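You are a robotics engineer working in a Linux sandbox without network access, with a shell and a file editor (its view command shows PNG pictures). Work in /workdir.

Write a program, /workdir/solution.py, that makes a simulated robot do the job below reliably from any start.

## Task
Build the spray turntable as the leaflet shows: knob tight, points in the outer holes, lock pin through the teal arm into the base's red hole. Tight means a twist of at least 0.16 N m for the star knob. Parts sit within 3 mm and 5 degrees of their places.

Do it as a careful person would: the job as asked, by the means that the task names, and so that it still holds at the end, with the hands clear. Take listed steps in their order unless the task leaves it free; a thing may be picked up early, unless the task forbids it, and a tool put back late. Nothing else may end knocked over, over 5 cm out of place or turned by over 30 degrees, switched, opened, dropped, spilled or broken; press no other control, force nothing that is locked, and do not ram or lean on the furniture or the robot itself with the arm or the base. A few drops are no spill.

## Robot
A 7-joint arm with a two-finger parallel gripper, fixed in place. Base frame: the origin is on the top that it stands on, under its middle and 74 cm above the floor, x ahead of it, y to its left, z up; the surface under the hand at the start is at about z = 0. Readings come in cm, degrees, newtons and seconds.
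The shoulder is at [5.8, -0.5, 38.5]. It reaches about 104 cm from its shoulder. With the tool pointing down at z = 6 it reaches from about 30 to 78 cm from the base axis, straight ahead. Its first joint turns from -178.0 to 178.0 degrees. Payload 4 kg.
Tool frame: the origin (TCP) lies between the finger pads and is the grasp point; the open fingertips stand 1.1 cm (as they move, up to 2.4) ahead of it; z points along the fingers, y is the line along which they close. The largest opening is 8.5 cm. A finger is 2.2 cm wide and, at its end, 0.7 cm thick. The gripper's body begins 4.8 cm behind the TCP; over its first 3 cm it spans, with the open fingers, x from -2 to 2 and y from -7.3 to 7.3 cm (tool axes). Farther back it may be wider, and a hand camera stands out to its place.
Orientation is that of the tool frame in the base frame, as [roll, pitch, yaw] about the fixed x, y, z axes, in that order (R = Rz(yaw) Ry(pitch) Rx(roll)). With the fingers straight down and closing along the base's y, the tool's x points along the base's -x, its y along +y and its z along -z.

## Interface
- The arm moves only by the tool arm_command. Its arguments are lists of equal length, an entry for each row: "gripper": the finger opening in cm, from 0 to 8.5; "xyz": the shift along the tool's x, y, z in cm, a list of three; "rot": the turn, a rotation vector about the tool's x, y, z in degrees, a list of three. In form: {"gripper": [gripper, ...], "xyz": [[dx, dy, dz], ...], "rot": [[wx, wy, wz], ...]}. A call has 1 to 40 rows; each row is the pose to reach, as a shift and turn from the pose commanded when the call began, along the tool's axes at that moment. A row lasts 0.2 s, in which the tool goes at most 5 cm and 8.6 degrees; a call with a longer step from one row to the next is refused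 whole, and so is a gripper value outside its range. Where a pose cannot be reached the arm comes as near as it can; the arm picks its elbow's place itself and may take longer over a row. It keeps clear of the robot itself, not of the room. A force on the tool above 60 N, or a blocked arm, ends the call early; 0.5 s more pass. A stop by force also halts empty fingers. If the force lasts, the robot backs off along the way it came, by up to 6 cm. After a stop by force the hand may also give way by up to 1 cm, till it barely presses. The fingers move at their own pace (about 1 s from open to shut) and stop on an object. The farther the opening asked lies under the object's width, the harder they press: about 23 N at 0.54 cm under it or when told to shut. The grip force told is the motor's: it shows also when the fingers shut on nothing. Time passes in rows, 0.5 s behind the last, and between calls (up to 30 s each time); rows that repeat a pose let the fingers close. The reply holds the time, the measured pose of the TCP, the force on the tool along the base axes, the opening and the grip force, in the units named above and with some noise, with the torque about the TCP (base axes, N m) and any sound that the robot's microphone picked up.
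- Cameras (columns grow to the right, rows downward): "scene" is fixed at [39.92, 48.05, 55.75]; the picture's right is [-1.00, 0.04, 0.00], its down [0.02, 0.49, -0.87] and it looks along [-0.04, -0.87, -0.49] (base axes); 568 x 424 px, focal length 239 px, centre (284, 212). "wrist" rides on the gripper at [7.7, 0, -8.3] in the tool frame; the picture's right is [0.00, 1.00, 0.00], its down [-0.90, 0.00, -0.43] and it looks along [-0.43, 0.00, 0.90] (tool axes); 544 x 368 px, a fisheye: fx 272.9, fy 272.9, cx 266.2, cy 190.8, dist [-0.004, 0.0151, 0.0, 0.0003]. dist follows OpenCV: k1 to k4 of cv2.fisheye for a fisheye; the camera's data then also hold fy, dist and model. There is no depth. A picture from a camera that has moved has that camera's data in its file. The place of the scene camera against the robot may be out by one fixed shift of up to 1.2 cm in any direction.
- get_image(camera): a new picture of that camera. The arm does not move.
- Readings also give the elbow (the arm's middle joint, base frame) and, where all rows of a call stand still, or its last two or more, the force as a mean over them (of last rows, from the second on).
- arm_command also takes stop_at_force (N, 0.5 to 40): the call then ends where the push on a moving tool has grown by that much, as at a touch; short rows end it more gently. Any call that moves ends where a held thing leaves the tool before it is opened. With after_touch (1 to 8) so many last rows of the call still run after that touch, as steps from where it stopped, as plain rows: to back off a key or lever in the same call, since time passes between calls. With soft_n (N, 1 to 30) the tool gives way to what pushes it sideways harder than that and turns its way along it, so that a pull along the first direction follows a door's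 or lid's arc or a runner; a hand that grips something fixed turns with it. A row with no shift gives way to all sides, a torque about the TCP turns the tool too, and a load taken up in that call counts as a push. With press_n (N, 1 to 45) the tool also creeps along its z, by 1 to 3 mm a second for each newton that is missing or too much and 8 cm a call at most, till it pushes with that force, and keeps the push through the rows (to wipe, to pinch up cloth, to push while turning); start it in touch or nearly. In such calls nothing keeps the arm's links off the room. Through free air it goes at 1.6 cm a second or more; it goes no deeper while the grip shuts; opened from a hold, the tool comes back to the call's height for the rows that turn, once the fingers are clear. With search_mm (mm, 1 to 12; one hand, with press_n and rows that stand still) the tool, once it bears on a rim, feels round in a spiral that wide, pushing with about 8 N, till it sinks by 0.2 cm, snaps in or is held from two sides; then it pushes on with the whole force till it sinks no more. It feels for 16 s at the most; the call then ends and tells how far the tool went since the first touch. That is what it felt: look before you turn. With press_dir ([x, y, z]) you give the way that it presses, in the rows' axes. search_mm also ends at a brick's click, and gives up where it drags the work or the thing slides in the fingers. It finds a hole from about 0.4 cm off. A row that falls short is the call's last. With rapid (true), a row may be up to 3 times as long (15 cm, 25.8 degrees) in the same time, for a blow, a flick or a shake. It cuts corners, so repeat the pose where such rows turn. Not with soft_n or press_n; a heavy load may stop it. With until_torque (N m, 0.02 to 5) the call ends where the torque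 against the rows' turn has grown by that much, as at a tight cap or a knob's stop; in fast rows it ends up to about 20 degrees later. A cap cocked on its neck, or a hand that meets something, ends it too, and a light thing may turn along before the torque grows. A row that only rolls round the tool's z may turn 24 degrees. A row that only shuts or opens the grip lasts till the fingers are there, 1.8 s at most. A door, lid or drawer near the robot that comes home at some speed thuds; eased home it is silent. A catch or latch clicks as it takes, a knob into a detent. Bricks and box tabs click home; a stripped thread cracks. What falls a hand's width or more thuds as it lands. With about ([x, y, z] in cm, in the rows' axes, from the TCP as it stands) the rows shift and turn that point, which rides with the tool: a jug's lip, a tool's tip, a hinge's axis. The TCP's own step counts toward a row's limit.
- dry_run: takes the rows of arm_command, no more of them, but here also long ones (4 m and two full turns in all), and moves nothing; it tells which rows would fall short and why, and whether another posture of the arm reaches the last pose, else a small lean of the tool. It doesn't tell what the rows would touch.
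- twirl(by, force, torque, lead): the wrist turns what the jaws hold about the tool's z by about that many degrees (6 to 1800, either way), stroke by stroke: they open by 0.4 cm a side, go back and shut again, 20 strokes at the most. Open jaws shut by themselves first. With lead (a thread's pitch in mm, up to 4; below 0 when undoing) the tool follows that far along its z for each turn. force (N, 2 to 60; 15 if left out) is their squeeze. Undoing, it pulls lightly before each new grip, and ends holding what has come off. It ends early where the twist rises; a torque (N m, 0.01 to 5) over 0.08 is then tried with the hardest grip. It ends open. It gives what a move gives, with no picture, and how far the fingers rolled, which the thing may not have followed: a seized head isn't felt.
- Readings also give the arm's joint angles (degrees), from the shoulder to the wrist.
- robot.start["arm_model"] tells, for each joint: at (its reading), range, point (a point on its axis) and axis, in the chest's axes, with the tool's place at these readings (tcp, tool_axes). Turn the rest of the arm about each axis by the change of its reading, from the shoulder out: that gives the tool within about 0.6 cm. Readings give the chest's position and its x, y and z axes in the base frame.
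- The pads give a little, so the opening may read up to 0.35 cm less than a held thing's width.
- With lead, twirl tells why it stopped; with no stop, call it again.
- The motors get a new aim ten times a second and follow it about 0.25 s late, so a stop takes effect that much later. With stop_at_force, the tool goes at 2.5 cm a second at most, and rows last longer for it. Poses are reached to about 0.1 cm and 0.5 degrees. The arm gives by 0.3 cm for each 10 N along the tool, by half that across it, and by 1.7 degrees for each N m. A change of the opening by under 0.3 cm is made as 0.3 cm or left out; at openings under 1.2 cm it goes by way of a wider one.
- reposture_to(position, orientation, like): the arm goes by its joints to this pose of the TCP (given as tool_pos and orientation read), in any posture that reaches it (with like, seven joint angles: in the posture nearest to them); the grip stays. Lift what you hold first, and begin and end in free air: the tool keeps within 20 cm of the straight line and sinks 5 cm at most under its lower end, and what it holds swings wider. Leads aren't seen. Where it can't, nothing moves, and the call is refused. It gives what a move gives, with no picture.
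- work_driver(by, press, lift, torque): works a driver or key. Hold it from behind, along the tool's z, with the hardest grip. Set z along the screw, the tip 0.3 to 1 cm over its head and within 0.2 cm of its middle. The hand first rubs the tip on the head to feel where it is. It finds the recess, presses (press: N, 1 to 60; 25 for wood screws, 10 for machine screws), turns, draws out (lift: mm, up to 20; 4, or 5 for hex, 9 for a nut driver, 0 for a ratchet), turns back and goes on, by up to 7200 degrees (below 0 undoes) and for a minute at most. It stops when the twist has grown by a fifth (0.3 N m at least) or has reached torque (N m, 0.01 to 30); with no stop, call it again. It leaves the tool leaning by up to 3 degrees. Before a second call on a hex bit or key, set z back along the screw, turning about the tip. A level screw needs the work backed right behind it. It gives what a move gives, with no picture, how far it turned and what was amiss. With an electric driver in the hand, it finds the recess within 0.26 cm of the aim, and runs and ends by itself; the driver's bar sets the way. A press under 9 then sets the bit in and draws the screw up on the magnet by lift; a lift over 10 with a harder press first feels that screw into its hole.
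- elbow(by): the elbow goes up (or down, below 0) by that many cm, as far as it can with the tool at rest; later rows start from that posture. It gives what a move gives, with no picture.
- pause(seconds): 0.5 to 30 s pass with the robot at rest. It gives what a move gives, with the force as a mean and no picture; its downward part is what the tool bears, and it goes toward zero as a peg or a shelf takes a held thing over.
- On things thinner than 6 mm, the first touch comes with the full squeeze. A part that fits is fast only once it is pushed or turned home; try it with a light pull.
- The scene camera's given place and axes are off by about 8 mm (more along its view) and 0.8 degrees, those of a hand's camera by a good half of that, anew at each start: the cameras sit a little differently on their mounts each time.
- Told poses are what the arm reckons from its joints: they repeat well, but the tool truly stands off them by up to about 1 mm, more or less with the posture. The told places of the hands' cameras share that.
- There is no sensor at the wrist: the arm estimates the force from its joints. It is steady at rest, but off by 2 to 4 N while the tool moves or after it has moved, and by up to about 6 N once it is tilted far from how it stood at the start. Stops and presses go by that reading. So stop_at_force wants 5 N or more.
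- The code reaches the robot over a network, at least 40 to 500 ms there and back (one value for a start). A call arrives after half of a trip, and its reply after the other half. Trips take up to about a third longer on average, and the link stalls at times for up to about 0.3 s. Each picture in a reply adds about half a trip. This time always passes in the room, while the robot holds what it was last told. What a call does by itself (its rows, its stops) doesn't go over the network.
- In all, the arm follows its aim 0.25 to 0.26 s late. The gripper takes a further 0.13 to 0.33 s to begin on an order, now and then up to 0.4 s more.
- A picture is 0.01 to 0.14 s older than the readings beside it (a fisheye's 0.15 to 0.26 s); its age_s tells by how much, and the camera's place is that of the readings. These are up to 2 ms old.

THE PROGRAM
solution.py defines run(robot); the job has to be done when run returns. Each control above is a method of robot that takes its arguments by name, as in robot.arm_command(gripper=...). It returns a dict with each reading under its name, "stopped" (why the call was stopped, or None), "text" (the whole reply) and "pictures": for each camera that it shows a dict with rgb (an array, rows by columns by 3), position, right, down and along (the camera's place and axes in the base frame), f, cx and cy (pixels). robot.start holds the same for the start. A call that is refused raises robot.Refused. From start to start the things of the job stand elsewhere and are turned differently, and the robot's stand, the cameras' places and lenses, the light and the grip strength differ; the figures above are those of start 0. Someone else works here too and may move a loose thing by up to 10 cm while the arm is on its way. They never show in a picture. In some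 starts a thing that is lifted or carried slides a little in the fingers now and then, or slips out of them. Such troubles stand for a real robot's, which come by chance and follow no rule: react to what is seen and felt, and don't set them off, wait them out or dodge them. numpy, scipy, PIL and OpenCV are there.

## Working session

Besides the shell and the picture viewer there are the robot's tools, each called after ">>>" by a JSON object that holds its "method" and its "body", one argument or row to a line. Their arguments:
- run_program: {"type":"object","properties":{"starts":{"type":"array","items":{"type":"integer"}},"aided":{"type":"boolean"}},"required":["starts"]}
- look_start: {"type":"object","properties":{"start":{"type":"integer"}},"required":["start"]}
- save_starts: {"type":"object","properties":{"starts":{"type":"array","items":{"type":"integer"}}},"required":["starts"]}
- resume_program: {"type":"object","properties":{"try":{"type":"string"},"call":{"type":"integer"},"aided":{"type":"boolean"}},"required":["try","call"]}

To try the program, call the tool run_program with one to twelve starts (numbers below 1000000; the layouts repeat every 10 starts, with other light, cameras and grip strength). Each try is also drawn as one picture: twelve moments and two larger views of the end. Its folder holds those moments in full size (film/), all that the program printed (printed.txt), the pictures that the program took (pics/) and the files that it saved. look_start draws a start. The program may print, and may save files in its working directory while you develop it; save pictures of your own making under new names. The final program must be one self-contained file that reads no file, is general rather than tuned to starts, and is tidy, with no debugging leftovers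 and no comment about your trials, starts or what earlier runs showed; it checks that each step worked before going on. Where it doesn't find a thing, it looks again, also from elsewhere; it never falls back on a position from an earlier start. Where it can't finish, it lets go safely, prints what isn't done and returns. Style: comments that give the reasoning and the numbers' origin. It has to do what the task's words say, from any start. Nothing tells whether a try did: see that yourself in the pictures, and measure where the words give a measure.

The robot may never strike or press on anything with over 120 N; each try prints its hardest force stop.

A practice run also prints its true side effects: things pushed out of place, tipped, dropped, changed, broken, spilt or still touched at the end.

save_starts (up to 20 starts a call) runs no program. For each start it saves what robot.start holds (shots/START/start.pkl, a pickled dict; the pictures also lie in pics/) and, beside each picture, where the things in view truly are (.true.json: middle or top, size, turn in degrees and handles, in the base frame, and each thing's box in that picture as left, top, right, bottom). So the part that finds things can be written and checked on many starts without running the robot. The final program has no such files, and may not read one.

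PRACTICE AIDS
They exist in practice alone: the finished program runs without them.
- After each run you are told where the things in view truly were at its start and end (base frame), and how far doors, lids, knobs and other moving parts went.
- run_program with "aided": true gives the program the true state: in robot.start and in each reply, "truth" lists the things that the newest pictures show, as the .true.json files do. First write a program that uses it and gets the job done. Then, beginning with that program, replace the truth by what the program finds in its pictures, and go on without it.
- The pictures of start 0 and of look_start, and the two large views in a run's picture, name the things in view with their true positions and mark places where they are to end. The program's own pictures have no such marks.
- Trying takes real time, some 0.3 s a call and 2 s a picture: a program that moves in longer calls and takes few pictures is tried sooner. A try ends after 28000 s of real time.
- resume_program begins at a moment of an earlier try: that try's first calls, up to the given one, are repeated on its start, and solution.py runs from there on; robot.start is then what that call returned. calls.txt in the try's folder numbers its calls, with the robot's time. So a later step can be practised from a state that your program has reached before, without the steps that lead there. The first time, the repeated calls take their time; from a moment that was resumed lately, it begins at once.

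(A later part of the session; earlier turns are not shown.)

```bash
cd /workdir && cat src/b_vision.py
```

```text
# ---------------------------------------------------------------------------------------------
# Pictures.

# The hand camera's nominal place and axes (right, down, along) on the hand, as the robot tells.
CAMERA_PLACE = np.array([7.68, 0, 8.25])
CAMERA_AXES = np.array([[0, -1, 0], [-0.9027, 0, 0.4303], [-0.4303, 0, -0.9027]]).T


def ramp(value, none, full):
    return np.clip((value - none) / (full - none), 0, 1)


class View:
    """One picture with its camera. The mount (a shift and a turn) corrects the told camera."""

    def __init__(self, picture, mount=np.zeros(6)):
        self.picture = picture
        told = np.array([picture["right"], picture["down"], picture["along"]]).T
        self.told = Rotation.from_matrix(told).as_matrix()
        frame = self.told @ CAMERA_AXES.T
        self.hand = pose_of(picture["position"] - frame @ CAMERA_PLACE, frame)
        self.set_mount(mount)
        rgb = cv2.GaussianBlur(picture["rgb"].astype(np.float32), (0, 0), 0.7) + 4
        rows, columns = np.indices(rgb.shape[:2])
        # The fisheye's picture is black beyond about 63 degrees from its axis.
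        radius = np.hypot(columns - picture["cx"], rows - picture["cy"]) / picture["f"]
        self.hidden = np.uint8((radius > 1.09) & ("dist" in picture))
        self.hidden[[0, -1]] = self.hidden[:, [0, -1]] = 1
        self.rgb = rgb / self.white(rgb)
        self.paints = self.sort_paints()

    def set_mount(self, mount):
        self.place = self.picture["position"] + self.told @ mount[:3]
        self.axes = self.told @ Rotation.from_rotvec(np.radians(mount[3:])).as_matrix()
        return self

    def white(self, rgb):
        """The table is neutral and the brightest large thing in view: it shows the light."""
        colours = rgb[(self.hidden == 0) & (rgb.max(2) < 254) & (rgb.min(2) > 0.75 * rgb.max(2))]
        return np.median(colours[colours[:, 2] >= np.percentile(colours[:, 2], 75)], 0)

    def sort_paints(self):
        """Maps from 0 to 1. Colour ratios don't change with the light; each limit lies midway
        between the ratios of the things that it has to tell apart."""
        r, g, b = np.log(self.rgb).transpose(2, 0, 1)
        red, blue, light = r - g, b - g, (r + g + b) / 3
        warm = ramp(blue, -0.09, -0.18)
        detail = np.abs(light - cv2.GaussianBlur(light, (0, 0), 2.5))
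        return {"teal": ramp(red, -0.2, -0.35),
                "warm": warm,
                "wood": warm * ramp(red, 0.5, 0.35),
                "brass": 25 * np.clip(-blue - 2 * red, 0, 0.4) * ramp(red, -0.05, 0),
                "orange": ramp(red, 0.35, 0.52) * ramp(blue, -0.33, -0.5),
                "red": ramp(red, 0.25, 0.5) * ramp(blue + 0.5 * red, -0.05, 0.1),
                "dark": ramp(light, -0.3, -0.45) * ramp(blue, -0.13, -0.06) * ramp(abs(red), 0.3, 0.2),
                "shade": ramp(light, -0.3, -0.8),
                "print": ramp(cv2.GaussianBlur(detail, (0, 0), 4), 0.012, 0.035),
                "contrast": self.rgb}

    def project(self, points):
        q = (points - self.place) @ self.axes
        lens = self.picture
        if "dist" in lens:
            off_axis = np.hypot(q[..., 0], q[..., 1]) + 1e-9
            angle = np.arctan2(off_axis, q[..., 2])
            scale = angle * np.polyval([*lens["dist"][::-1], 1], angle ** 2) / off_axis
        else:
            scale = 1 / np.maximum(q[..., 2], 1e-3)
        return q[..., :2] * scale[..., None] * [lens["f"], lens.get("fy", lens["f"])] + [lens["cx"], lens["cy"]]

    def pixels(self, points):
        last = np.array(self.hidden.shape[::-1]) - 1
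        uv = np.clip(np.rint(self.project(points)), 0, last).astype(int)
        return uv[..., 0], uv[..., 1], self.hidden[uv[..., 1], uv[..., 0]] == 0

    def hide(self, pose, boxes, margin=2):
        """Mark what these boxes cover in the picture as unknown."""
        for b in boxes:
            points = to_world(pose, box_skin(b, max(b[3:6]) / 2))
            points = points[(points - self.place) @ self.axes[:, 2] > 0.5]
            if len(points) > 2:
                hull = cv2.convexHull(np.int32(np.clip(self.project(points), -3000, 3000)))
                cv2.fillConvexPoly(self.hidden, hull, 1)
                cv2.polylines(self.hidden, [hull], True, 1, 2 * margin)

    def outline(self, model, pose, covers):
        """Points of the model that should show as edges, and their normals in the picture."""
        def pixel(points):
            return self.project(to_world(pose, points))

        top, way, out, wall = np.split(model.edges, [3, 6, 9], 1)
        foot = top - np.abs(wall) * UP
        way = pixel(top + 0.01 * way) - pixel(top)
        # A wall that faces the camera ends at its foot; its top blurs into that unless it is tall.
        facing = (np.sum(out * (to_local(pose, self.place) - top), 1) > 0) & (wall[:, 0] != 0)
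        (du, dv), (wu, wv) = (pixel(foot) - pixel(top)).T, way.T
        crisp = ~facing | (np.abs(du * wv - dv * wu) > 3 * np.hypot(wu, wv)) & (wall[:, 0] > 0)
        points, ways = [top[crisp], foot[facing]], [way[crisp], way[facing]]
        hulls = [cv2.convexHull(np.float32(pixel(body)), returnPoints=False)[:, 0] for body in model.hulls]
        for body, hull in zip(model.hulls, hulls):
            loop = body[[*hull, hull[0]]]
            run = np.cumsum([0, *np.linalg.norm(np.diff(pixel(loop), axis=0), axis=1)])
            at = np.arange(0.5, run[-1] - 0.5, 2.0)
            here, onward = (np.stack([np.interp(s, run, c) for c in loop.T], 1) for s in (at, at + 0.4))
            free = np.ones(len(at), bool)
            for other, corners in zip(model.hulls, hulls):
                if other is not body:
                    polygon = np.float32(pixel(other[corners]))
                    free &= [cv2.pointPolygonTest(polygon, tuple(p), True) < -1.5 for p in pixel(here)]
            points.append(here[free])
            ways.append((pixel(onward) - pixel(here))[free])
        points, ways = np.vstack(points), np.vstack(ways)
        world = to_world(pose, points)
        seen = self.pixels(world)[2]
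        sight = self.place - world
        sight /= np.linalg.norm(sight, axis=1, keepdims=True)
        rays = world[:, None] + sight[:, None] * np.arange(0.6, 12, 0.5)[:, None]
        for thing in covers:
            seen &= thing.distance(rays).min(1) > 0.1
        normals = ways[:, ::-1] * [1, -1] / (np.linalg.norm(ways, axis=1, keepdims=True) + 1e-12)
        return points[seen], normals[seen]

    def edge_offsets(self, pixels, normals, reach):
        """How far along each normal the best edge within reach lies; NaN where there is none."""
        if not len(pixels):
            return np.empty(0)
        steps = np.arange(-reach - 1, reach + 1.01, 0.25)
        across = pixels[:, None] + steps[:, None] * normals[:, None]
        beside = normals[:, None, ::-1] * [1, -1]
        profile = np.mean([cv2.remap(self.rgb, np.float32(across + k * beside), None, cv2.INTER_CUBIC,
                                     borderMode=cv2.BORDER_REPLICATE) for k in (-1, 0, 1)], 0)
        slope = np.linalg.norm(profile[:, 4:] - profile[:, :-4], axis=-1)
        before, at, after, steps = slope[:, :-2], slope[:, 1:-1], slope[:, 2:], steps[3:-3]
        # A step of 2.5 % of the table's brightness per pixel stands clear of the cameras' grain.
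        peaks = (at >= before) & (at > after) & (at > 0.025)
        merit = peaks * np.sqrt(at) * np.exp(-0.5 * (steps / reach) ** 2)
        best = np.arange(len(merit)), merit.argmax(1)
        bend = np.minimum(before[best] - 2 * at[best] + after[best], -1e-9)
        return np.where(merit[best] > 0, steps[best[1]] + 0.125 * (before[best] - after[best]) / bend, np.nan)


def likeness(model, poses, views):
    """From 0 to 1: how well the paints in the pictures agree with the model at each pose."""
    if len(poses) > 4000:
        return np.concatenate([likeness(model, part, views) for part in np.array_split(poses, 2)])
    total, count, spots = np.zeros(len(poses)), np.zeros(len(poses)), 0
    for paint, pairs in model.spots.items():
        points = to_world(poses, pairs.reshape(-1, 3))
        spots += len(pairs)
        for view in views:
            column, row, seen = view.pixels(points)
            values = view.paints[paint][row, column]
            step = values[:, ::2] - values[:, 1::2]
            if paint == "contrast":
                # Steel and nylon take on any shade, but no warm colour.
                step = ramp(np.linalg.norm(step, axis=-1), 0.04, 0.2) * (1 - 0.7 * view.paints["warm"][row, column][:, ::2])
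            step = np.clip(step, -1, 1)
            seen = seen[:, ::2] & seen[:, 1::2]
            total += (step * seen).sum(1)
            count += seen.sum(1)
    # A thing of which little is in view earns little.
    return total / np.maximum(count, 0.55 * spots)


def polish(model, pose, views, steps):
    """Climb to the best likeness nearby, by these steps (see moved) and then by finer ones."""
    moves = np.array(list(itertools.product(*[(0, -s, s) if s else (0,) for s in steps])))
    for scale in (1, 1, 0.5, 0.5, 0.25):
        poses = np.array([moved(pose, *move) for move in moves * scale])
        scores = likeness(model, poses, views)
        pose = poses[scores.argmax()]
    return scores.max(), pose


def search(model, views, middle, radius, others):
    """The likeliest poses of the model within a radius, best first, as (likeness, pose)."""
    ticks = np.arange(-int(radius / model.grain), int(radius / model.grain) + 1) * model.grain
    places = np.stack(np.meshgrid(ticks, ticks, [0.0]), -1).reshape(-1, 3)
    places = places[np.linalg.norm(places, axis=1) <= radius] + [*middle[:2], 0]
    floor = support(others, places, model.width / 2) if model.width else np.zeros(len(places))
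    if model in BARS:
        floor[:] = 0
    found = []
    for height, lean, lowest, highest in model.rests:
        seeds = (places + (floor + height)[:, None] * UP)[(floor >= lowest) & (floor <= highest)]
        for thing in others:
            if not thing.seat or thing.model in (POINT, PIN, KNOB, NYLON):
                if bool(thing.model.width) == bool(model.width):
                    seeds = seeds[apart(seeds, thing.pose) > 1.8]
            if thing.model in (STAND, LEAFLET):
                seeds = seeds[thing.distance(seeds) > -0.5]
        period = 360 if lean else model.period
        turn = 10 if model.grain > 1 else 20
        paint = next(iter(model.spots))
        if paint not in ("contrast", "brass"):
            # Only places with some of the paint about them are worth the full test.
            about = seeds[:, None] + model.spots[paint][::4, :3].clip(-2.5, 2.5) * [1, 1, 0]
            hits = np.zeros(len(seeds))
            for view in views:
                column, row, seen = view.pixels(about)
                hits = np.maximum(hits, (view.paints[paint][row, column] * seen).mean(1))
            seeds = seeds[hits > 0.25]
        poses = np.array([[*seed, heading, lean] for seed in seeds for heading in range(0, period or 1, turn)])
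        scores = likeness(model, poses, views) if len(poses) else np.zeros(1)
        for _ in range(3):
            if scores.max() > 0.15:
                best = poses[scores.argmax()]
                step = model.grain / 2
                found.append(polish(model, best, views, (step, step, 0, turn / 3 * bool(period), 0)))
                scores[apart(poses, best) < 3 * model.grain + 1] = 0
    return sorted(found, key=lambda pair: -pair[0])


def find_leaflet(views, base):
    """The leaflet stands near the work and faces it. Returns its pose and its outline's share."""
    poses = np.array([[*(base[:3] + level(side) * distance), side + 180 + turn, 0]
                      for distance in np.arange(9, 45, 2.0) for side in np.arange(0, 360, 120 / distance)
                      for turn in range(-72, 73, 8)])
    pose = polish(LEAFLET, poses[likeness(LEAFLET, poses, views).argmax()], views, (1.5, 1.5, 0, 5, 0))[1]
    return fit(LEAFLET, pose, views, (1.5, 1.5, 0, 5, 0), reaches=(10, 8, 5, 3, 2))


def settle(scene, spread, covers, reaches):
    """Fit models to the edges in pictures.

    scene(q) lists (view, model, pose) for the unknowns q, which are expected within their spread
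    of 0. Returns q and the share of the visible outline that lies within a pixel of an edge.
    """
    q, spread = np.zeros(len(spread)), np.maximum(spread, 1e-4)
    for reach in reaches:
        marks, sought = [], 0
        for view, model, pose in scene(q):
            points, normals = view.outline(model, pose, covers)
            pixels = view.project(to_world(pose, points))
            offsets = view.edge_offsets(pixels, normals, reach)
            found = ~np.isnan(offsets)
            marks.append((points[found], normals[found], (np.sum(pixels * normals, 1) + offsets)[found]))
            sought += len(points)

        def misfit(q):
            return np.concatenate([np.sum(view.project(to_world(pose, points)) * normals, 1) - edge
                                   for (view, _, pose), (points, normals, edge) in zip(scene(q), marks)])

        error = misfit(q)
        if len(error) < 12:
            return q, 0.0
        slopes = np.stack([misfit(q + step) - error for step in np.eye(len(q)) * 1e-3], 1) * 1e3
        for _ in range(5):
            # Neighbouring edge points err together, so the outline counts as a dozen readings
            # of 0.35 px for each picture. Stray edges are weighted down.
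            weight = 100 * len(marks) / len(error) / (1 + (error / max(0.4, reach / 4)) ** 2)
            step = -np.linalg.solve(slopes.T * weight @ slopes + np.diag(spread ** -2.0),
                                    slopes.T @ (weight * error) + q / spread ** 2)
            q, error = q + step, error + slopes @ step
    return q, np.sum(np.abs(error) < 1) / sought


def fit(model, pose, views, spread, covers=(), reaches=(5, 3, 2, 1.5)):
    q, share = settle(lambda q: [(view, model, moved(pose, *q)) for view in views], spread, covers, reaches)
    return moved(pose, *q), share


def best_fit(model, starts, views, spread, covers=()):
    """Edges only pull from a few pixels off, so several starts are tried; the first is favoured."""
    best = fit(model, starts[0], views, spread, covers)
    for start in starts[1:]:
        if best[1] < 0.93:
            pose, share = fit(model, start, views, spread, covers)
            best = (pose, share) if share > best[1] + 0.03 else best
    return best


def measure(model, pose, views, covers):
    """Fit a loose thing. One that has fallen may lie propped on another, so it is also tried
    raised and tilted, which has to fit clearly better."""
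    turn = 6 * bool(model.period or abs(pose[4]) > 3)
    shifts = [(0, 0)] + [(-0.6, 0), (0.6, 0)] * (model.grain > 1) + [(0, -1), (0, 1), (-1.3, 0), (1.3, 0)] * (not model.width)
    starts = [moved(pose, *shift) for shift in shifts]
    pose, share = best_fit(model, starts, views, (0.5, 0.5, 0, turn, 0), covers)
    if model in BARS and share < 0.9:
        starts = [moved(pose, up=up, lean=lean) for up, lean in ((0, 0), (1, 3), (1, -3), (2, 7), (2, -7))]
        propped = best_fit(model, starts, views, (0.5, 0.5, 1, turn, 4), covers)
        if propped[1] > share + 0.1:
            return propped
    return pose, share


def calibrate(views, openings, base):
    """The hand camera's true mount. The pads, which ride with it, fix its place; the base, seen
    from afar at several headings, fixes its turn."""
    fingers = [finger_model(opening) for opening in openings]
    # A shift of the camera looks like the opposite shift of the fingers.
    ticks = np.arange(-1.3, 1.31, 0.07)
    shifts = np.array(list(itertools.product(ticks, ticks, np.arange(-1.8, 1.81, 0.3))))
    scores = sum(likeness(model, view.hand - np.pad(shifts @ view.told.T, ((0, 0), (0, 2))), [view])
                 for view, model in zip(views, fingers))
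    rough = np.array([*shifts[scores.argmax()], 0, 0, 0])

    def pads(q):
        return [(copy.copy(view).set_mount(rough + q[:6]), model, view.hand) for view, model in zip(views, fingers)]

    def pads_and_base(q):
        return pads(q) + [(view, BASE, moved(base, q[6], q[7], 0, q[8])) for view, _, _ in pads(q)]

    q, share = settle(pads, [0.4, 0.4, 0.6, 0.5, 0.5, 0.5], (), (5, 4, 3, 2))
    rough = rough + q
    base = polish(BASE, base, [view.set_mount(rough) for view in views], (0.5, 0.5, 0, 5, 0))[1]
    q, _ = settle(pads_and_base, [0.4, 0.4, 0.4, 0.8, 0.8, 0.8, 1, 1, 10], (), (6, 4, 3, 2, 1.5, 1.5))
    return rough + q[:6], share
```

```bash
cd /workdir && cat src/c_ways.py src/d_arm.py
```

```text
# ---------------------------------------------------------------------------------------------
# Ways for the hand.

SHOULDER = np.array([6.0, 0.0, 38.5])
UPPER_ARM, FOREARM, WRIST = 42.08, 31.43, 30.95   # from the robot's arm model
CARRY = 9.5                                       # clears the stud and all loose things by over 1 cm
CORNERS = np.array(list(itertools.product((-1, 1), repeat=3)))
SPARE = 1.3                                       # the jaws open this much wider than the part


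def bearing(points):
    return np.degrees(np.arctan2(points[..., 1], points[..., 0] - SHOULDER[0]))


def posture(hands):
    """The seven joint angles, roughly, with the elbow straight up."""
    wrist = hands[..., :3] + WRIST * axes(hands)[..., 2]
    span = np.linalg.norm(wrist - SHOULDER, axis=-1)

    def corner(a, b, opposite):
        return np.degrees(np.arccos(np.clip((a ** 2 + b ** 2 - opposite ** 2) / (2 * a * b), -1, 1)))

    swing = bearing(wrist)
    roll = wrap(hands[..., 3] - swing)
    shoulder = np.degrees(np.arccos((wrist[..., 2] - SHOULDER[2]) / span)) - corner(UPPER_ARM, span, FOREARM)
    elbow = 180 - corner(UPPER_ARM, FOREARM, span)
    bend = 180 - shoulder - elbow - hands[..., 4] * np.cos(np.radians(roll))
    return np.stack([swing, shoulder, 0 * span, elbow, 0 * span, bend, roll], -1)


def strain(hands, slack=0):
    """A cost that favours an upright hand and joints in mid range; infinite near their ends."""
    swing, _, _, elbow, _, bend, roll = np.moveaxis(np.abs(posture(hands)), -1, 0)
    fine = (elbow > 24 - 4 * slack) & (elbow < 142.5 + slack) & (bend < 110 + 2 * slack) & (roll < 150 + 3 * slack) & (swing < 170)
    cost = np.abs(hands[..., 4]) + hands[..., 4] ** 2 / 50 + roll ** 2 / 1000
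    return np.where(fine, cost + np.maximum(34 - elbow, 0) + np.maximum(elbow - 137, 0), np.inf)


def sweep(way, step=3.0):
    """Poses along a list of waypoints. They swing about the first joint, so the wrist never
    winds up. A step of 3 cm and 7 degrees is well within what a row may do."""
    way = np.array(way)
    side = bearing(way)
    polar = np.stack([apart(way, SHOULDER), side, way[:, 2], wrap(way[:, 3] - side), way[:, 4]], 1)
    rows = [polar[:1]]
    for a, b in zip(polar, polar[1:]):
        out, swing, rise, roll, lean = b - a
        length = np.linalg.norm([out, rise, np.radians(swing) * max(a[0], b[0])])
        count = int(max(length / step, np.hypot(swing + roll, lean) / 7)) + 1
        rows.append(np.linspace(a, b, count + 1)[1:])
    out, side, z, roll, lean = np.vstack(rows).T
    return np.column_stack([SHOULDER[:2] + out[:, None] * level(side)[:, :2], z, side + roll, lean])


def at_height(pose, z):
    return np.array([*pose[:2], z, *pose[3:]])


# Above the palm: the camera's housing, the wrist and the module on it.
WRIST_SKIN = np.vstack([box_skin(b, 2.5) for b in (
    box(3.8, 10.5, -2.2, 2.2, 7, 12), drum(4.7, 14, 35), drum(5, 14, 24, x=4))])


@functools.lru_cache
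def hand_skin(opening):
    return np.vstack([finger_model(opening).skin, WRIST_SKIN])


def load_skin(thing, hold):
    return to_world(hold, thing.model.skin)


class Seat:
    """A part's place: at this height, so far along the thing that takes it, turned so against it
    (None: any way). The part's lower end enters at the mouth; it may fall the last drop cm."""

    def __init__(self, anchor, height, mouth, drop=0.0, along=0.0, turn=None):
        self.anchor, self.height, self.mouth = anchor, height, mouth
        self.drop, self.along, self.turn = drop, along, turn

    def pose(self, heading):
        """The seated part's pose, as near to this heading as it may be."""
        pose = at_height(moved(self.anchor.pose, self.along), self.height)
        if self.turn is None:
            pose[3:] = heading, 0
        else:
            pose[3] += self.turn
            pose = pose if abs(wrap(pose[3] - heading)) <= 90 else flipped(pose)
        return pose

    def poses(self):
        headings = range(0, 360, 15) if self.turn is None else self.anchor.pose[3] + self.turn + np.array([0, 180])
        return np.array([self.pose(heading) for heading in headings])


class Bench:
    """All things of the work place, as far as they are known, and the ways between them."""

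    def __init__(self):
        self.things = [Thing(STAND, np.zeros(5))]

    def add(self, model):
        self.things.append(Thing(model))
        return self.things[-1]

    def known(self, *but):
        return [thing for thing in self.things if thing.pose is not None and thing not in but]

    def gaps(self, hands, skin, but=None):
        """For each pose, the skin's distance from the table and from each box, up to 2 cm."""
        points = to_world(hands, skin)
        gaps = [np.minimum(points[..., 2].min(1), 2)]
        for thing in self.known(but):
            for b in thing.model.boxes:
                corners = to_world(thing.pose, b[:3] + b[3:6] * CORNERS)
                low, high = corners.min(0) - 2, corners.max(0) + 2
                which, k = np.nonzero((points[..., 2] < high[2]) & (points[..., 0] > low[0]) & (points[..., 0] < high[0])
                                      & (points[..., 1] > low[1]) & (points[..., 1] < high[1]))
                gap = np.full(len(hands), 2.0)
                np.minimum.at(gap, which, box_distance(b, to_local(thing.pose, points[which, k])))
                gaps.append(gap - 0.5 * (thing.model is STAND))
        return np.stack(gaps, 1)

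    def passable(self, way, opening, thing, hold, margin):
        """The hand and its load keep the margin all the way, unless the way ends nearer than that."""
        hands = sweep(way, 1.5)
        if np.isinf(strain(hands[2:], 1)).any():
            return False
        for skin in [hand_skin(opening)] + ([] if hold is None else [load_skin(thing, hold)]):
            gaps = self.gaps(hands, skin, thing)
            ends = gaps[[0, -1]].min(0)
            # The boxes have no holes, so a peg that ends in one passes deeper on its way.
            if (gaps < np.minimum(ends - 0.05 - (ends < -0.05), margin)).any():
                return False
        return True

    def way_up(self, hand, opening, thing, hold):
        """From low down to carrying height; from under the stand's plate it leads sideways first."""
        skin = hand_skin(opening) if hold is None else np.vstack([hand_skin(opening), load_skin(thing, hold)])
        lowest = to_world(hand, skin)[:, 2].min()
        top = moved(hand, up=max(CARRY - lowest, 0))
        ways = [[hand, top]]
        if hold is not None and lowest < 0.5:
            ways += [[hand, moved(hand, up=0.5), moved(hand, *shift, 0.5), moved(top, *shift)]
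                     for length in (3, 6, 9, 12) for shift in length * level(np.arange(0, 360, 45))[:, :2]]
        return next((way for way in ways if self.passable(way, opening, thing, hold, 0.6)), None)

    def routes(self, start, goal, opening, thing, hold, hub):
        """Lists of waypoints from start to goal, the lowest first, if need be by way of the hub.
        The last but one is above the goal, at carrying height."""
        out = self.way_up(start, opening, thing, hold)
        back = out and self.way_up(goal, opening, thing, hold)
        if not back:
            return
        a, b = out[-1], back[-1]
        middle = [np.array([*hub[:2], max(a[2], b[2]), bearing(hub), lean]) for lean in (a[4], b[4])]
        for rise in (0, 3, 8, 16):
            for vias in ([], [np.array([*a[:3], *b[3:]])], [np.array([*b[:3], *a[3:]])], middle):
                way = [a] + [moved(pose, up=rise) for pose in (a, *vias, b)] + [b]
                if self.passable(way, opening, None if hold is None else thing, hold, 1.3):
                    yield out[:-1] + way + back[-2::-1]

    def grips(self, thing):
        """The grips that have room, the best first, as (hand, hold)."""
        model, pose = thing.model, thing.pose
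        lying, bar = abs(pose[4]) > 45, model in BARS
        poses = [pose, flipped(pose)] if abs(pose[4]) > 3 or bar else [moved(pose, turn=a) for a in range(0, 360, model.period or 15)]
        # An arm is best gripped just clear of its notch, with the camera over its bore. It still
        # stays level when it is gripped 13 cm from its middle.
        offsets = [(x, (abs(x) - 4) * 7 + 4 * max(-x, 0)) for x in (4, 6, 8, 10.5, 13, -4, -6, -8, -10.5, -13)]
        options = []
        for pose, lean in itertools.product(poses, range(-40, 86 if lying else 46, 5)):
            # A leaning pad reaches lowest with one corner, so the part goes towards that corner.
            aside = -0.45 * np.clip(lean / 20, -1, 1)
            for (offset, cost), share, shift in itertools.product(
                    offsets if bar else [(0, 0)], (1, 0.65, 0.35, 0.12), {aside, aside * (not lying)}):
                spot = np.array([shift, 0, model.bite * share - tip_reach(model.width), 0, pose[4] - lean])
                hand = hand_for(moved(pose, -offset), spot)
                if share * model.bite > 0.08 and -50 < -spot[4] < 86 or lying and abs(lean) < 30:
                    options.append((cost + 60 * (1 - share) + lying * spot[4] ** 2 / 50, hand, hold_of(hand, pose)))
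        costs, hands, holds = map(np.array, zip(*options))
        costs += np.maximum(strain(hands), strain(hands + [0, 0, 7, 0, 0]))
        order = [k for k in np.argsort(costs) if np.isfinite(costs[k])]
        for batch in np.array_split(order, len(order) // 150 + 1):
            if len(batch):
                tight = self.tightness(hands[batch], model, thing)
                for k in batch[np.argsort(costs[batch] + tight)][:np.isfinite(tight).sum()]:
                    yield hands[k], holds[k]

    def tightness(self, hands, model, but):
        """A cost for want of room beside the jaws, open and shut; infinite where they would touch."""
        skin = np.vstack([hand_skin(model.width), hand_skin(model.width + SPARE)])
        fine = self.gaps(hands, skin, but).min(1) > 0.07
        cost = np.full(len(hands), np.inf)
        if fine.any():
            # Raised a little, the fingertips no longer count what lies just under them.
            cost[fine] = 25 * np.maximum(0.8 - self.gaps(hands[fine] + [0, 0, 0.5, 0, 0], skin, but).min(1), 0)
        return cost

    def landings(self, thing, hold, seats):
        """Where the hand can let go of its load, the best first, as (hand, seat, the load's fall)."""
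        options = [(hand_for(moved(pose, up=fall), hold), seat, fall) for seat in seats for pose in seat.poses()
                   for fall in np.arange(0, seat.drop + 0.01, 0.15)]
        hands = np.array([option[0] for option in options])
        costs = strain(hands) + [30 * option[2] for option in options]
        fine = np.isfinite(costs)
        if fine.any():
            costs[fine] += self.tightness(hands[fine], thing.model, thing)
        return [options[k] for k in np.argsort(costs) if np.isfinite(costs[k])]


# ---------------------------------------------------------------------------------------------
# The robot.

class Arm:
    def __init__(self, robot):
        self.robot, self.reading, self.jaws = robot, robot.start, 8.5

    @property
    def tool(self):
        return Rotation.from_euler("xyz", self.reading["orientation"], degrees=True)

    @property
    def pose(self):
        return pose_of(self.reading["tool_pos"], self.tool.as_matrix() @ AS_TOOL)

    @property
    def opening(self):
        return self.reading["opening"]

    def call(self, control, **arguments):
        try:
            self.reading = control(**arguments)
        except self.robot.Refused as refusal:
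            raise Setback(f"the robot refused a move ({refusal})") from None
        return self.reading["stopped"]

    def rows(self, hands):
        back = self.tool.inv()
        turns = back * Rotation.from_matrix(axes(hands) @ AS_TOOL)
        return {"gripper": [self.jaws] * len(hands),
                "xyz": back.apply(hands[:, :3] - self.reading["tool_pos"]).tolist(),
                "rot": turns.as_rotvec(degrees=True).tolist()}

    def reaches(self, way):
        hands = sweep([self.pose, *way])
        hands = hands[np.linspace(0, len(hands) - 1, min(len(hands), 40)).round().astype(int)]
        try:
            return "would fall short" not in self.robot.dry_run(**self.rows(hands))["text"]
        except self.robot.Refused:
            return False

    def move(self, *way, touch=None):
        """Go along the waypoints. With touch, go slowly, stop at that force and tell whether it came."""
        hands = sweep([self.pose, *way], 0.5 if touch else 3.0)[1:]
        # Two rows at rest let the arm, which follows 0.25 s late, arrive before it is read.
        hands = np.vstack([hands, hands[-1], hands[-1]])
        # With 24 rows at most, a call stays under half a turn.
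        for part in np.array_split(hands, (len(hands) + 23) // 24):
            stop = self.call(self.robot.arm_command, **self.rows(part), **({"stop_at_force": touch} if touch else {}))
            if stop and touch and "force" in stop:
                return True
            if stop:
                raise Setback(stop)
            if np.linalg.norm(self.pose[:3] - part[-1, :3]) > 1.5:
                raise Setback("the arm fell short of its way")
        return False

    def reposture(self, hand):
        """Go to a pose in free air, with the elbow straight up."""
        orientation = Rotation.from_matrix(axes(hand) @ AS_TOOL).as_euler("xyz", degrees=True)
        stop = self.call(self.robot.reposture_to, position=hand[:3].tolist(), orientation=orientation.tolist(),
                         like=posture(hand).tolist())
        if stop:
            raise Setback(stop)

    def set_jaws(self, opening):
        self.jaws = opening
        self.call(self.robot.arm_command, gripper=[opening], xyz=[[0, 0, 0]], rot=[[0, 0, 0]])

    def feel_in(self, force):
        """Press down and feel round for the hole."""
        still = [[0, 0, 0]] * 5
        self.call(self.robot.arm_command, gripper=[self.jaws] * 5, xyz=still, rot=still, press_n=force,
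                  search_mm=3, press_dir=self.tool.inv().apply(-UP).tolist())

    def twist(self, angle, torque, pitch):
        """Screw on what is between the jaws; tell whether the torque was reached."""
        stop = self.call(self.robot.twirl, by=angle, force=15, torque=torque, lead=pitch)
        self.jaws = self.opening
        return "torque asked for" in (stop or "")

    def picture(self, camera="wrist"):
        return self.robot.get_image(camera=camera)["pictures"][camera]
```

```bash
cd /workdir && cat src/e_job.py
```

```text
# ---------------------------------------------------------------------------------------------
# The job.

ATTEMPTS = 7
SURE = 1.15       # likeness plus share of the outline; things in plain view reach 1.3 to 2
TOUCH = 7         # N; the force reading is off by up to 4 N while the arm moves
TWIST = 0.3       # N m; well over the 0.16 asked, as the wrist only estimates it
PITCH = 1.25      # mm, of the M8 stud
KNOB_TIGHT = CROSS_TOP + 0.45 + KNOB_DROP
KNOB_SET = KNOB_TIGHT + 0.85   # where it meets the thread, six turns higher


class Job:
    def __init__(self, robot):
        self.arm, self.bench = Arm(robot), Bench()
        self.base = self.bench.add(BASE)
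        # Large and plain things come first: they carry the small ones, and can't be taken for them.
        for model in (BOARD, BLOCK, TEAL, WOOD, KNOB, PIN, POINT, POINT, POINT, POINT, NYLON, RACE, RACE, CAGE):
            self.bench.add(model)
        self.leaflet = self.bench.add(LEAFLET)
        self.board, self.teal, self.wood, self.knob = (self.all(model)[0] for model in (BOARD, TEAL, WOOD, KNOB))
        self.mount = np.zeros(6)
        self.load = None               # the thing in the hand
        self.grasp = self.hold = None  # its pose there: as it was gripped, and as last seen
        self.source = None             # the place that it came from
        self.unchecked = None          # (thing, seat): it left the hand there, and is yet to be seen
        self.mistakes = []             # (model, pose) that a close look has proved wrong

        # Seat heights follow from the hub's and the parts' thicknesses. A ring falls the last
        # bit, since the fingertips reach below it.
        self.lock_hole = Seat(self.teal, CROSS_TOP + 1.0, CROSS_TOP, 0.6, RED_HOLE)
        holes = [Seat(arm, CROSS_TOP + 0.6, CROSS_TOP, 0.8, side * OUTER_HOLE)
                 for arm in (self.teal, self.wood) for side in (1, -1)]

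        def fitting(model, *seats):
            return functools.partial(self.install, model, seats)

        self.steps = {
            "lower bearing race": fitting(RACE, Seat(self.base, HUB_TOP + 0.2, STUD_TOP, 1.2)),
            "roller cage": fitting(CAGE, Seat(self.base, HUB_TOP + 0.65, STUD_TOP, 1.2)),
            "upper bearing race": fitting(RACE, Seat(self.base, HUB_TOP + 1.1, STUD_TOP, 1.2)),
            "teal arm": fitting(TEAL, Seat(self.base, CROSS_TOP - 0.9, STUD_TOP, turn=0)),
            "wooden arm": fitting(WOOD, Seat(self.teal, CROSS_TOP - 0.9, STUD_TOP, turn=90)),
            "nylon washer": fitting(NYLON, Seat(self.base, CROSS_TOP + 0.2, STUD_TOP, 0.45)),
            "star knob": fitting(KNOB, Seat(self.base, KNOB_SET, STUD_TOP)),
            "tightening the knob": self.tighten,
            "lock pin": fitting(PIN, self.lock_hole),
            **{f"painting point {k}": fitting(POINT, *holes) for k in (1, 2, 3, 4)}}
        self.done = {}

    def all(self, model):
        return [thing for thing in self.bench.things if thing.model is model]

    def fitted(self):
        return [thing for thing in self.bench.things if thing.seat]

    def covers(self, thing):
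        return [other for other in self.fitted() + [self.base] if other is not thing]

    def home(self, turn=0.0):
        """From here the hand camera sees the whole work place, and the hand clears the leaflet."""
        return np.array([*self.base.pose[:2], 35, bearing(self.base.pose) + turn, 10])

    # Looking ---------------------------------------------------------------------------------

    def view(self, picture, opening):
        view = View(picture, self.mount)
        view.hide(view.hand, finger_model(opening).boxes)
        view.hide(np.zeros(5), STAND.boxes[1:])
        return view

    def look(self):
        """A picture of the hand camera. The load is measured in it, then blanked out."""
        view = self.view(self.arm.picture(), self.arm.opening)
        if self.load:
            self.check_grip()
            self.measure_hold(view)
            view.hide(self.load.pose, self.load.model.boxes)
        return view

    def find_base(self):
        """The fixed camera shows the base roughly; if the arm is in its way, the arm looks too."""
        pictures = [self.arm.robot.start["pictures"]["scene"]]
        for side in (0, 60, -60, None):
            found = [pair for picture in pictures
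                     for pair in search(BASE, [View(picture)], (30, 0), 70, self.bench.known())]
            likely, self.base.pose = max(found, key=lambda pair: pair[0], default=(0, None))
            if likely > 0.62:
                return
            self.base.pose = None
            if side is not None:
                self.arm.reposture(np.array([*(SHOULDER + 38 * level(side))[:2], 40, side, 10]))
                pictures = [self.arm.picture("scene"), self.arm.picture()]
        raise Setback("the turntable's base is nowhere to be seen")

    def begin(self):
        """Calibrate the hand camera above the base, and find all things in the same pictures."""
        self.arm.move(at_height(self.arm.pose, max(self.arm.pose[2], 36)))
        self.find_base()
        self.arm.reposture(self.home())
        for shift in (0, 25, -25):
            pictures, openings = [], []
            for turn, opening in ((0, 8.5), (60, 5.5), (-60, 2.4)):
                self.arm.set_jaws(opening)
                self.arm.move(self.home(turn + shift))
                pictures.append(self.arm.picture())
                openings.append(self.arm.opening)
            views = [View(picture) for picture in pictures]
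            found = search(BASE, views, self.base.pose, 14, [])
            self.base.pose = found[0][1] if found else self.base.pose
            self.mount, share = calibrate(views, openings, self.base.pose)
            if share > 0.75:
                return self.take_stock(list(map(self.view, pictures, openings)))
        raise Setback("the hand camera doesn't show the fingertips clearly")

    def survey(self, attempt=0):
        """Look all round from above; later attempts look from other places."""
        spot = moved(self.home(), *((0, 0), (-6, 0), (0, 12), (0, -12))[attempt % 4])
        views = []
        for turn in (0, 60, -60):
            hand = moved(spot, turn=turn + (0, 25, -25)[attempt % 3])
            if not (self.travel([hand, self.home(turn)]) or views):
                self.arm.reposture(self.home())
            views.append(self.look())
        self.take_stock(views)
        return views

    def take_stock(self, views):
        pose, share = find_leaflet(views, self.base.pose)
        if self.leaflet.pose is None or share > 0.7:
            self.leaflet.pose = pose
        for view in views:
            view.hide(self.leaflet.pose, LEAFLET.boxes[:-1], 0)
        self.track_turntable(views, 14)
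        loose = [thing for thing in self.bench.things[2:-1] if not thing.seat and thing is not self.load]
        for thing in loose:
            thing.lose()
        for thing in loose:
            areas = [(self.base.pose, 70)]
            if thing.model in RINGS and self.board.pose is not None:
                areas.insert(0, (self.board.pose, 8))
            for middle, radius in areas:
                merit, pose = self.locate(thing, views, middle, radius, thing.last_seen)
                if merit > SURE:
                    thing.pose = pose
                    break
            if thing.pose is None and not thing.model.width:
                thing.pose = thing.last_seen

    def hover_over(self, place, height, turns=(0, 60, -60, 120, -120)):
        """Leaning by 10 degrees, the camera has the spot under the fingers in mid picture."""
        return self.travel(np.array([*place[:2], height, bearing(place) + turn, lean])
                           for lean in (10, 30, -10) for turn in turns)

    def seek(self, thing):
        """Look for a missing part from closer by: first where it was, then all round the base."""
        self.mistakes.clear()
        places = [thing.last_seen, self.board.pose if thing.model in RINGS else None, self.base.pose]
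        places += [moved(self.base.pose, *shift[:2]) for shift in 27 * level(np.arange(0, 360, 45))]
        best = (0, None)
        for place in places:
            if place is not None and best[0] < 1.5 and self.hover_over(place, 18):
                view = self.look()
                view.hide(self.leaflet.pose, LEAFLET.boxes[:-1], 0)
                best = max(best, self.locate(thing, [view], place, 22), key=lambda option: option[0])
        if best[0] < SURE:
            raise Setback(f"no loose {thing.model.name} is to be seen")
        thing.pose = best[1]

    def locate(self, thing, views, middle, radius, last=None, model=None):
        """The best pose for a loose thing in this area, with its merit: likeness plus share."""
        model, others = model or thing.model, self.bench.known(thing)
        seeds = [pose for likely, pose in search(model, views, middle, radius, others)[:4] if likely > 0.25]
        barred = [pose for kind, pose in self.mistakes if kind is model]
        barred += [other.pose for other in others if other.model is model]
        best = (0, None)
        for seed in seeds + ([] if last is None else [last]):
            pose, share = measure(model, seed, views, [other for other in others if other.model in (BLOCK, BASE)])
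            # From afar an upright point can pass for one that lies, so that needs more proof.
            merit = likeness(model, pose[None], views)[0] + share - 0.1 * (abs(pose[4]) > 45) * (1 + (pose[2] > 2))
            if merit > best[0] and all(np.linalg.norm(pose[:3] - other[:3]) > 1.2 for other in barred):
                best = merit, pose
        return best

    def track_turntable(self, views, radius=0):
        """Update the base, the cross, which turns freely, and all that is built in."""
        pose = self.base.pose
        if radius:
            found = search(BASE, views, pose, radius, [])
            # The teal arm hides the red hole; then the base's heading is known from before.
            if found and (not self.teal.seat or apart(found[0][1], pose) > 1.5):
                pose = found[0][1]
        pose, share = fit(BASE, pose, views, (0.4, 0.4, 0, 0 if self.teal.seat else 5, 0), self.fitted())
        if share < 0.45:
            raise Setback("the base is not where it was")
        self.base.pose = pose
        if self.teal.seat:
            poses = np.array([moved(at_height(pose, self.teal.pose[2]), turn=a) for a in range(-90, 90, 2)])
            best = poses[likeness(TEAL, poses, views).argmax()]
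            self.teal.pose = fit(TEAL, best, views, (0.1, 0.1, 0, 3, 0), self.covers(self.teal))[0]
        for model in (RACE, CAGE, WOOD, NYLON, KNOB, PIN, POINT):
            for thing in self.all(model):
                if thing.seat:
                    thing.pose = thing.seat.pose(thing.pose[3])

    def track(self, seat, view):
        """Measure anew the thing that has this seat."""
        anchor = seat.anchor
        if seat.along:
            starts = [moved(anchor.pose, turn=turn) for turn in (0, 1.5, -1.5, 3, -3)]
            pose, share = best_fit(anchor.model, starts, [view], (0.15, 0.15, 0, 2, 0), self.covers(anchor))
            if share < 0.4:
                raise Setback("the cross is not where it was")
            anchor.pose = pose
        elif anchor.model:
            self.track_turntable([view])

    def spot(self, thing):
        """Measure a loose thing from close by; tell how far it lies from where it was thought."""
        view, model, before = self.look(), thing.model, thing.pose
        merit, pose = self.locate(thing, [view], before, 12 if model in BARS else 3, before)
        rivals = [self.locate(thing, [view], pose, 0.5, pose, other)[0] for other in RINGS
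                  if merit and model in RINGS and other is not model]
        if merit < SURE or max(rivals, default=0) > merit + 0.15:
            if model not in BARS:
                self.mistakes.append((model, before))
            thing.lose()
            raise Setback(f"a close look shows no {model.name} where it was")
        if model not in BARS and abs(pose[4]) < 3:
            period = model.period or 1e-9
            pose[3] -= period * round((pose[3] - before[3]) / period)
        thing.pose = pose if abs(wrap(pose[3] - before[3])) <= 90 else flipped(pose)
        if apart(pose, before) > 2:
            raise Setback(f"the {model.name} lies {apart(pose, before):.0f} cm from where it was")
        change = np.abs(wrap(thing.pose - before))
        return max(apart(pose, before), change[2], change[3:].max() / 8)

    def measure_hold(self, view):
        """The pads fix the load sideways, but it can slide and pivot between them."""
        model, pose = self.load.model, carried(view.hand, self.grasp)
        turn = 1 * (model in BARS)
        near, share = fit(model, pose, [view], (0.15, 0.1, 0.08, turn, 1.5))
        if share < 0.8:
            starts = [polish(model, pose, [view], (0.3, 0, 0.3, 0, 5))[1]]
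            starts += [moved(pose, ahead, up=up) for ahead, up in ((0.4, 0), (-0.4, 0), (0, -0.4))]
            starts += [carried(moved(view.hand, lean=lean), self.grasp) for lean in (3, -3)]
            slid, slid_share = best_fit(model, starts, [view], (0.4, 0.1, 0.4, turn, 8))
            if slid_share > share + 0.15:
                near, share, self.grasp = slid, slid_share, hold_of(view.hand, slid)
        self.load.pose, self.hold = near, hold_of(view.hand, near)
        return share

    def sits(self, thing, views):
        """Whether the pictures show the part in its seat."""
        model, place = thing.model, thing.seat.pose(thing.pose[3])
        if model is KNOB:
            place = polish(model, place, views, (0, 0, 0, 12, 0))[1]
        pose, share = fit(model, place, views, (0.1, 0.1, 0.3, 3 * bool(model.period), 0), self.covers(thing))
        return (share > 0.55 and share + likeness(model, pose[None], views)[0] > SURE
                and np.all(np.abs(pose - place)[:4] < [0.4, 0.4, 0.33, 10]))

    def confirm(self, thing):
        """See that the part is in its seat, if need be from other sides too."""
        for turns in (None, (60, 120), (-60, -120), (0,)):
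            if not turns or self.hover_over(thing.pose, 16, turns):
                view = self.look()
                self.track(thing.seat, view)
                if self.sits(thing, [view]):
                    return True
        return False

    # Handling --------------------------------------------------------------------------------

    def routes(self, start, goal, thing=None):
        if self.load:
            return self.bench.routes(start, goal, self.load.model.width, self.load, self.hold, self.home())
        opening = thing.model.width + SPARE if thing else self.arm.jaws
        return self.bench.routes(start, goal, opening, thing, None, self.home())

    def travel(self, hands):
        """Go to the first of these poses that can be reached; tell whether there was one."""
        for hand in hands:
            for way in itertools.islice(self.routes(self.arm.pose, hand), 3):
                if self.arm.reaches(way):
                    self.arm.move(*way)
                    return True
        return False

    def lower(self, hand, force=TOUCH):
        """Go down gently; tell how far above the pose a touch ended that."""
        self.arm.move(hand, touch=force)
        return self.arm.pose[2] - hand[2]

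    def rise(self):
        opening = self.load.model.width if self.load else self.arm.jaws
        way = self.bench.way_up(self.arm.pose, opening, self.load, self.hold if self.load else None)
        self.arm.move(*(way or [moved(self.arm.pose, up=6)]))

    def make_room(self):
        """Where the cross would hit the leaflet, nudge that back, by well under the 5 cm allowed."""
        leaflet = self.leaflet.pose
        cross = np.vstack([to_local(leaflet, to_world(moved(self.base.pose, up=CROSS_TOP - 0.9, turn=turn), TEAL.skin))
                           for turn in (0, 90)])
        gap = np.min(cross[:, 0] - SHEET[0] * cross[:, 2] / SHEET[2], where=np.abs(cross[:, 1]) < 22, initial=9)
        if gap > 0.8:
            return
        self.arm.set_jaws(2.4)
        # Fingertips 3 cm over the table meet the sheet when the TCP is 0.4 cm behind its lower edge.
        if self.travel(moved(leaflet, 3.5, up=5.4, turn=turn) for turn in (0, 180)):
            start = self.arm.pose
            self.arm.move(start - [*(3.9 + min(2 - gap, 3.2)) * level(leaflet[3]), 0, 0], touch=20)
            self.arm.move(start)
            self.survey()

    def deliveries(self, thing, hand, hold, seats):
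        """Ways on which a thing, so held, gets to one of the seats, as (way, seat, fall)."""
        for landing, seat, fall in self.bench.landings(thing, hold, seats)[:10]:
            ways = self.bench.routes(hand, landing, thing.model.width, thing, hold, self.home())
            for way in itertools.islice(ways, 3):
                yield way, seat, fall

    def plan(self, thing, seats):
        """A way to a grip from which the thing can be taken to one of the seats, and its hold."""
        tried = collections.Counter()
        for hand, hold in self.bench.grips(thing):
            # Grips that hold the thing alike land alike: a few of each kind are enough.
            kind = tuple(hold.round(1))
            tried[kind] += 1
            if tried[kind] > 3 or not self.bench.landings(thing, hold, seats):
                tried[kind] += 3
                continue
            way = next((way for way in itertools.islice(self.routes(self.arm.pose, hand, thing), 3)
                        if self.arm.reaches(way)), None)
            if way and any(self.arm.reaches(way + onward) for onward, _, _ in self.deliveries(thing, hand, hold, seats)):
                return way, hold
            if len(tried) > 200:
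                break
        thing.lose()
        raise Setback(f"there is no way to take the {thing.model.name} to its place")

    def pick(self, thing, seats):
        model = thing.model
        for _ in range(3):
            way, hold = self.plan(thing, seats)
            thing.pose = carried(way[-1], hold)
            self.arm.jaws = model.width + SPARE
            self.arm.move(*way[:-1])
            if self.spot(thing) < 0.6:
                break
        # The last looks come when the fingertips are just above the thing.
        rise = 0.8 + model.bite + (model.width / 2 if abs(thing.pose[4]) > 45 else model.skin[:, 2].max())
        for _ in range(3):
            self.arm.move(moved(hand_for(thing.pose, hold), up=rise))
            if self.spot(thing) < 0.3:
                break
        else:
            raise Setback(f"the {model.name} is not found twice in the same place")
        grip = hand_for(thing.pose, hold)
        self.arm.move(moved(grip, up=rise))
        if self.lower(grip, 10) > 0.25:
            raise Setback(f"the fingers met something beside the {model.name}")
        self.arm.set_jaws(0)
        width = self.arm.opening
        if abs(width - model.width) > (0.2 if model in RINGS else 0.5):
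            self.arm.set_jaws(min(max(model.width, width) + SPARE, 8.5))
            raise Setback(f"the jaws shut to {width:.1f} cm, which is not the {model.name}'s width")
        self.load, self.source = thing, Seat(Thing(None, thing.pose), thing.pose[2], 4.0, 0.3, turn=0)
        self.grasp = self.hold = hold_of(self.arm.pose, thing.pose) * [1, 0, 1, 0, 1]

    def check_grip(self):
        if self.arm.opening < self.load.model.width - 0.9:
            thing, self.load = self.load, None
            thing.pose = carried(self.arm.pose, self.hold)
            thing.lose()
            raise Setback(f"the {thing.model.name} has left the fingers")

    def deliver(self, seats):
        """Carry the load over one of the seats, put it in and let go."""
        thing = self.load
        way, seat, fall = next((option for option in self.deliveries(thing, self.arm.pose, self.hold, seats)
                                if self.arm.reaches(option[0])), (None, None, None))
        if way is None:
            raise Setback(f"there is no way to the {thing.model.name}'s place with this grip")
        self.arm.move(*way[:-1])
        heading, self.unchecked = carried(way[-1], self.hold)[3], (thing, seat)

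        def hand_at(height):
            return hand_for(at_height(seat.pose(heading), height), self.hold)

        # From lower down a peg would hide its hole.
        hover = seat.mouth + (2.2 if seat.along else 0.7) - thing.model.skin[:, 2].min()
        # The load and its seat are measured in one picture, so that the arm's own errors cancel.
        self.track(seat, self.look())
        for _ in range(3):
            for _ in range(3):
                self.arm.move(hand_at(hover))
                self.track(seat, self.look())
                if np.abs((hand_at(hover) - self.arm.pose) / [1, 1, 3, 10, 10]).max() < 0.3:
                    break
            self.arm.move(hand_at(hover - 1.5 * bool(seat.along)))
            if (self.lock if seat is self.lock_hole else self.insert)(hand_at(seat.height + fall)):
                return self.let_go()
            self.arm.move(at_height(self.arm.pose, hand_at(hover)[2]))
        raise Setback(f"the {thing.model.name} doesn't go in")

    def insert(self, hand):
        """Lower the load into its seat; tell whether it went all the way."""
        if self.lower(hand) < 0.25:
            return True
        self.arm.feel_in(8)
        return self.lower(at_height(self.arm.pose, hand[2])) < 0.25

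    def lock(self, hand):
        """Put the pin through the teal arm, swing the cross with it and feel for the red hole."""
        through = hand[2] + DISC_TOP + 0.5 - (carried(hand, self.hold)[2] - PIN_DROP)
        if not self.insert(at_height(hand, through)):
            return False
        start, axis = at_height(self.arm.pose, through), self.base.pose
        pin, swung = carried(start, self.hold)[:3] - axis[:3], 0
        off = wrap(axis[3] - self.teal.pose[3])

        def swing(angle):
            return start + [*(Rotation.from_euler("z", angle, degrees=True).apply(pin) - pin), 0, 0]

        # The pin's tip finds the hole from 0.15 cm off, which is 1.6 degrees of the cross.
        for angle in off + 2.5 * np.array([0, 1, -1, 2, -2, 3, -3, 4, -4, 5, -5]):
            self.arm.move(*map(swing, np.linspace(swung, angle, int(abs(angle - swung) / 8) + 2)), touch=12)
            for bar in (self.teal, self.wood):
                bar.pose = moved(bar.pose, turn=angle - swung)
            swung = angle
            if self.lower(at_height(self.arm.pose, hand[2])) < 0.4:
                return True
            self.arm.move(at_height(self.arm.pose, through))
        return False

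    def let_go(self):
        thing, self.load = self.load, None
        thing.pose = carried(self.arm.pose, self.hold)
        self.arm.set_jaws(thing.model.width + SPARE - 0.3)
        self.arm.move(moved(self.arm.pose, up=max(4, CARRY + 2.5 - self.arm.pose[2])))

    def put_back(self):
        """Return the load to where it came from, or else set it down beside the base."""
        try:
            self.deliver([self.source])
        except Setback:
            if self.load:
                self.rise()
                self.travel(np.array([*moved(self.base.pose, *shift[:2])[:2], 14, bearing(self.base.pose), 0])
                            for shift in 22 * level(np.arange(0, 360, 45)))
                self.lower(at_height(self.arm.pose, 2.6))
                self.let_go()
        self.unchecked = None

    # The steps -------------------------------------------------------------------------------

    def accept(self):
        """The part that left the hand at a seat, if it is seen to sit there."""
        (thing, seat), known = self.unchecked, self.unchecked[0].pose
        thing.seat, thing.pose = seat, seat.pose((thing.last_seen if known is None else known)[3])
        good = False
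        try:
            good = self.confirm(thing)
            self.unchecked = None
        finally:
            if not good:
                thing.seat = None
                thing.lose()
        if not good:
            raise Setback(f"the {thing.model.name} is not seen in its place")
        return thing

    def install(self, model, seats):
        seats = [seat for seat in seats if all(thing.seat is not seat for thing in self.fitted())]
        if not self.load and not self.unchecked:
            # A point that lies needs the most room to be put in, so it gets the first choice.
            thing = min((thing for thing in self.all(model) if not thing.seat), key=lambda thing: (
                np.inf if thing.pose is None else apart(thing.pose, self.base.pose) - abs(thing.pose[4])))
            if thing.pose is None:
                self.seek(thing)
            self.pick(thing, seats)
        if self.load:
            self.deliver(seats)
        return self.accept()

    def tighten(self):
        """Take the knob anew, squarely, and turn it until the twist rises."""
        knob = self.knob
        self.arm.jaws = KNOB.width + SPARE
        grip = np.array([*self.base.pose[:2], KNOB_SET - KNOB.bite + tip_reach(KNOB.width), bearing(self.base.pose), 0])
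        if not self.travel([moved(grip, up=3)]):
            raise Setback("there is no way to the knob")
        self.track_turntable([self.look()])
        grip[:2] = self.base.pose[:2]
        self.arm.move(moved(grip, up=3))
        if self.lower(grip, 10) > 0.25:
            raise Setback("the fingers met something beside the knob")
        # A call makes about two turns before its time is up.
        tight = any(self.arm.twist(1800, TWIST, PITCH) for _ in range(5))
        self.arm.move(moved(self.arm.pose, up=4))
        if not tight:
            raise Setback("the knob turns without getting tight")
        knob.seat = Seat(self.base, KNOB_TIGHT, STUD_TOP)
        if not self.confirm(knob):
            raise Setback("the knob is not down on the washer")
        return knob

    def recover(self, attempt):
        if self.load:
            try:
                self.check_grip()
            except Setback as trouble:
                print(f"  {trouble}")
        self.rise()
        if self.load and attempt % 2:
            self.put_back()
        self.survey(attempt)

    def persist(self, name):
        for attempt in range(ATTEMPTS):
            try:
                if attempt:
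                    self.recover(attempt - 1)
                self.done[name] = self.steps[name]()
                return
            except Setback as trouble:
                print(f"{name}: {trouble}")
        raise Setback(f"{name} failed {ATTEMPTS} times")

    def build(self):
        self.begin()
        self.make_room()
        for _ in range(2):
            for name in self.steps:
                if name not in self.done:
                    self.persist(name)
            # The pin and the points only stand in their holes: a last look shows that they still do.
            views = self.survey()
            for name, thing in list(self.done.items()):
                if thing.model in (PIN, POINT) and not (self.sits(thing, views) or self.confirm(thing)):
                    thing.seat = None
                    thing.lose()
                    del self.done[name]
            if len(self.done) == len(self.steps):
                return

    def withdraw(self):
        """End with an empty hand, clear of the work."""
        if self.load:
            self.rise()
            self.put_back()
        if self.leaflet.pose is not None and self.arm.pose[2] < 30:
            self.rise()
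            self.travel([self.home()])


def run(robot):
    job = Job(robot)
    for part in (job.build, job.withdraw):
        try:
            part()
        except Setback as trouble:
            print(f"Stopped: {trouble}.")
    left = [name for name in job.steps if name not in job.done]
    print("Not done: " + ", ".join(left) + "." if left else "The turntable is built.")
```

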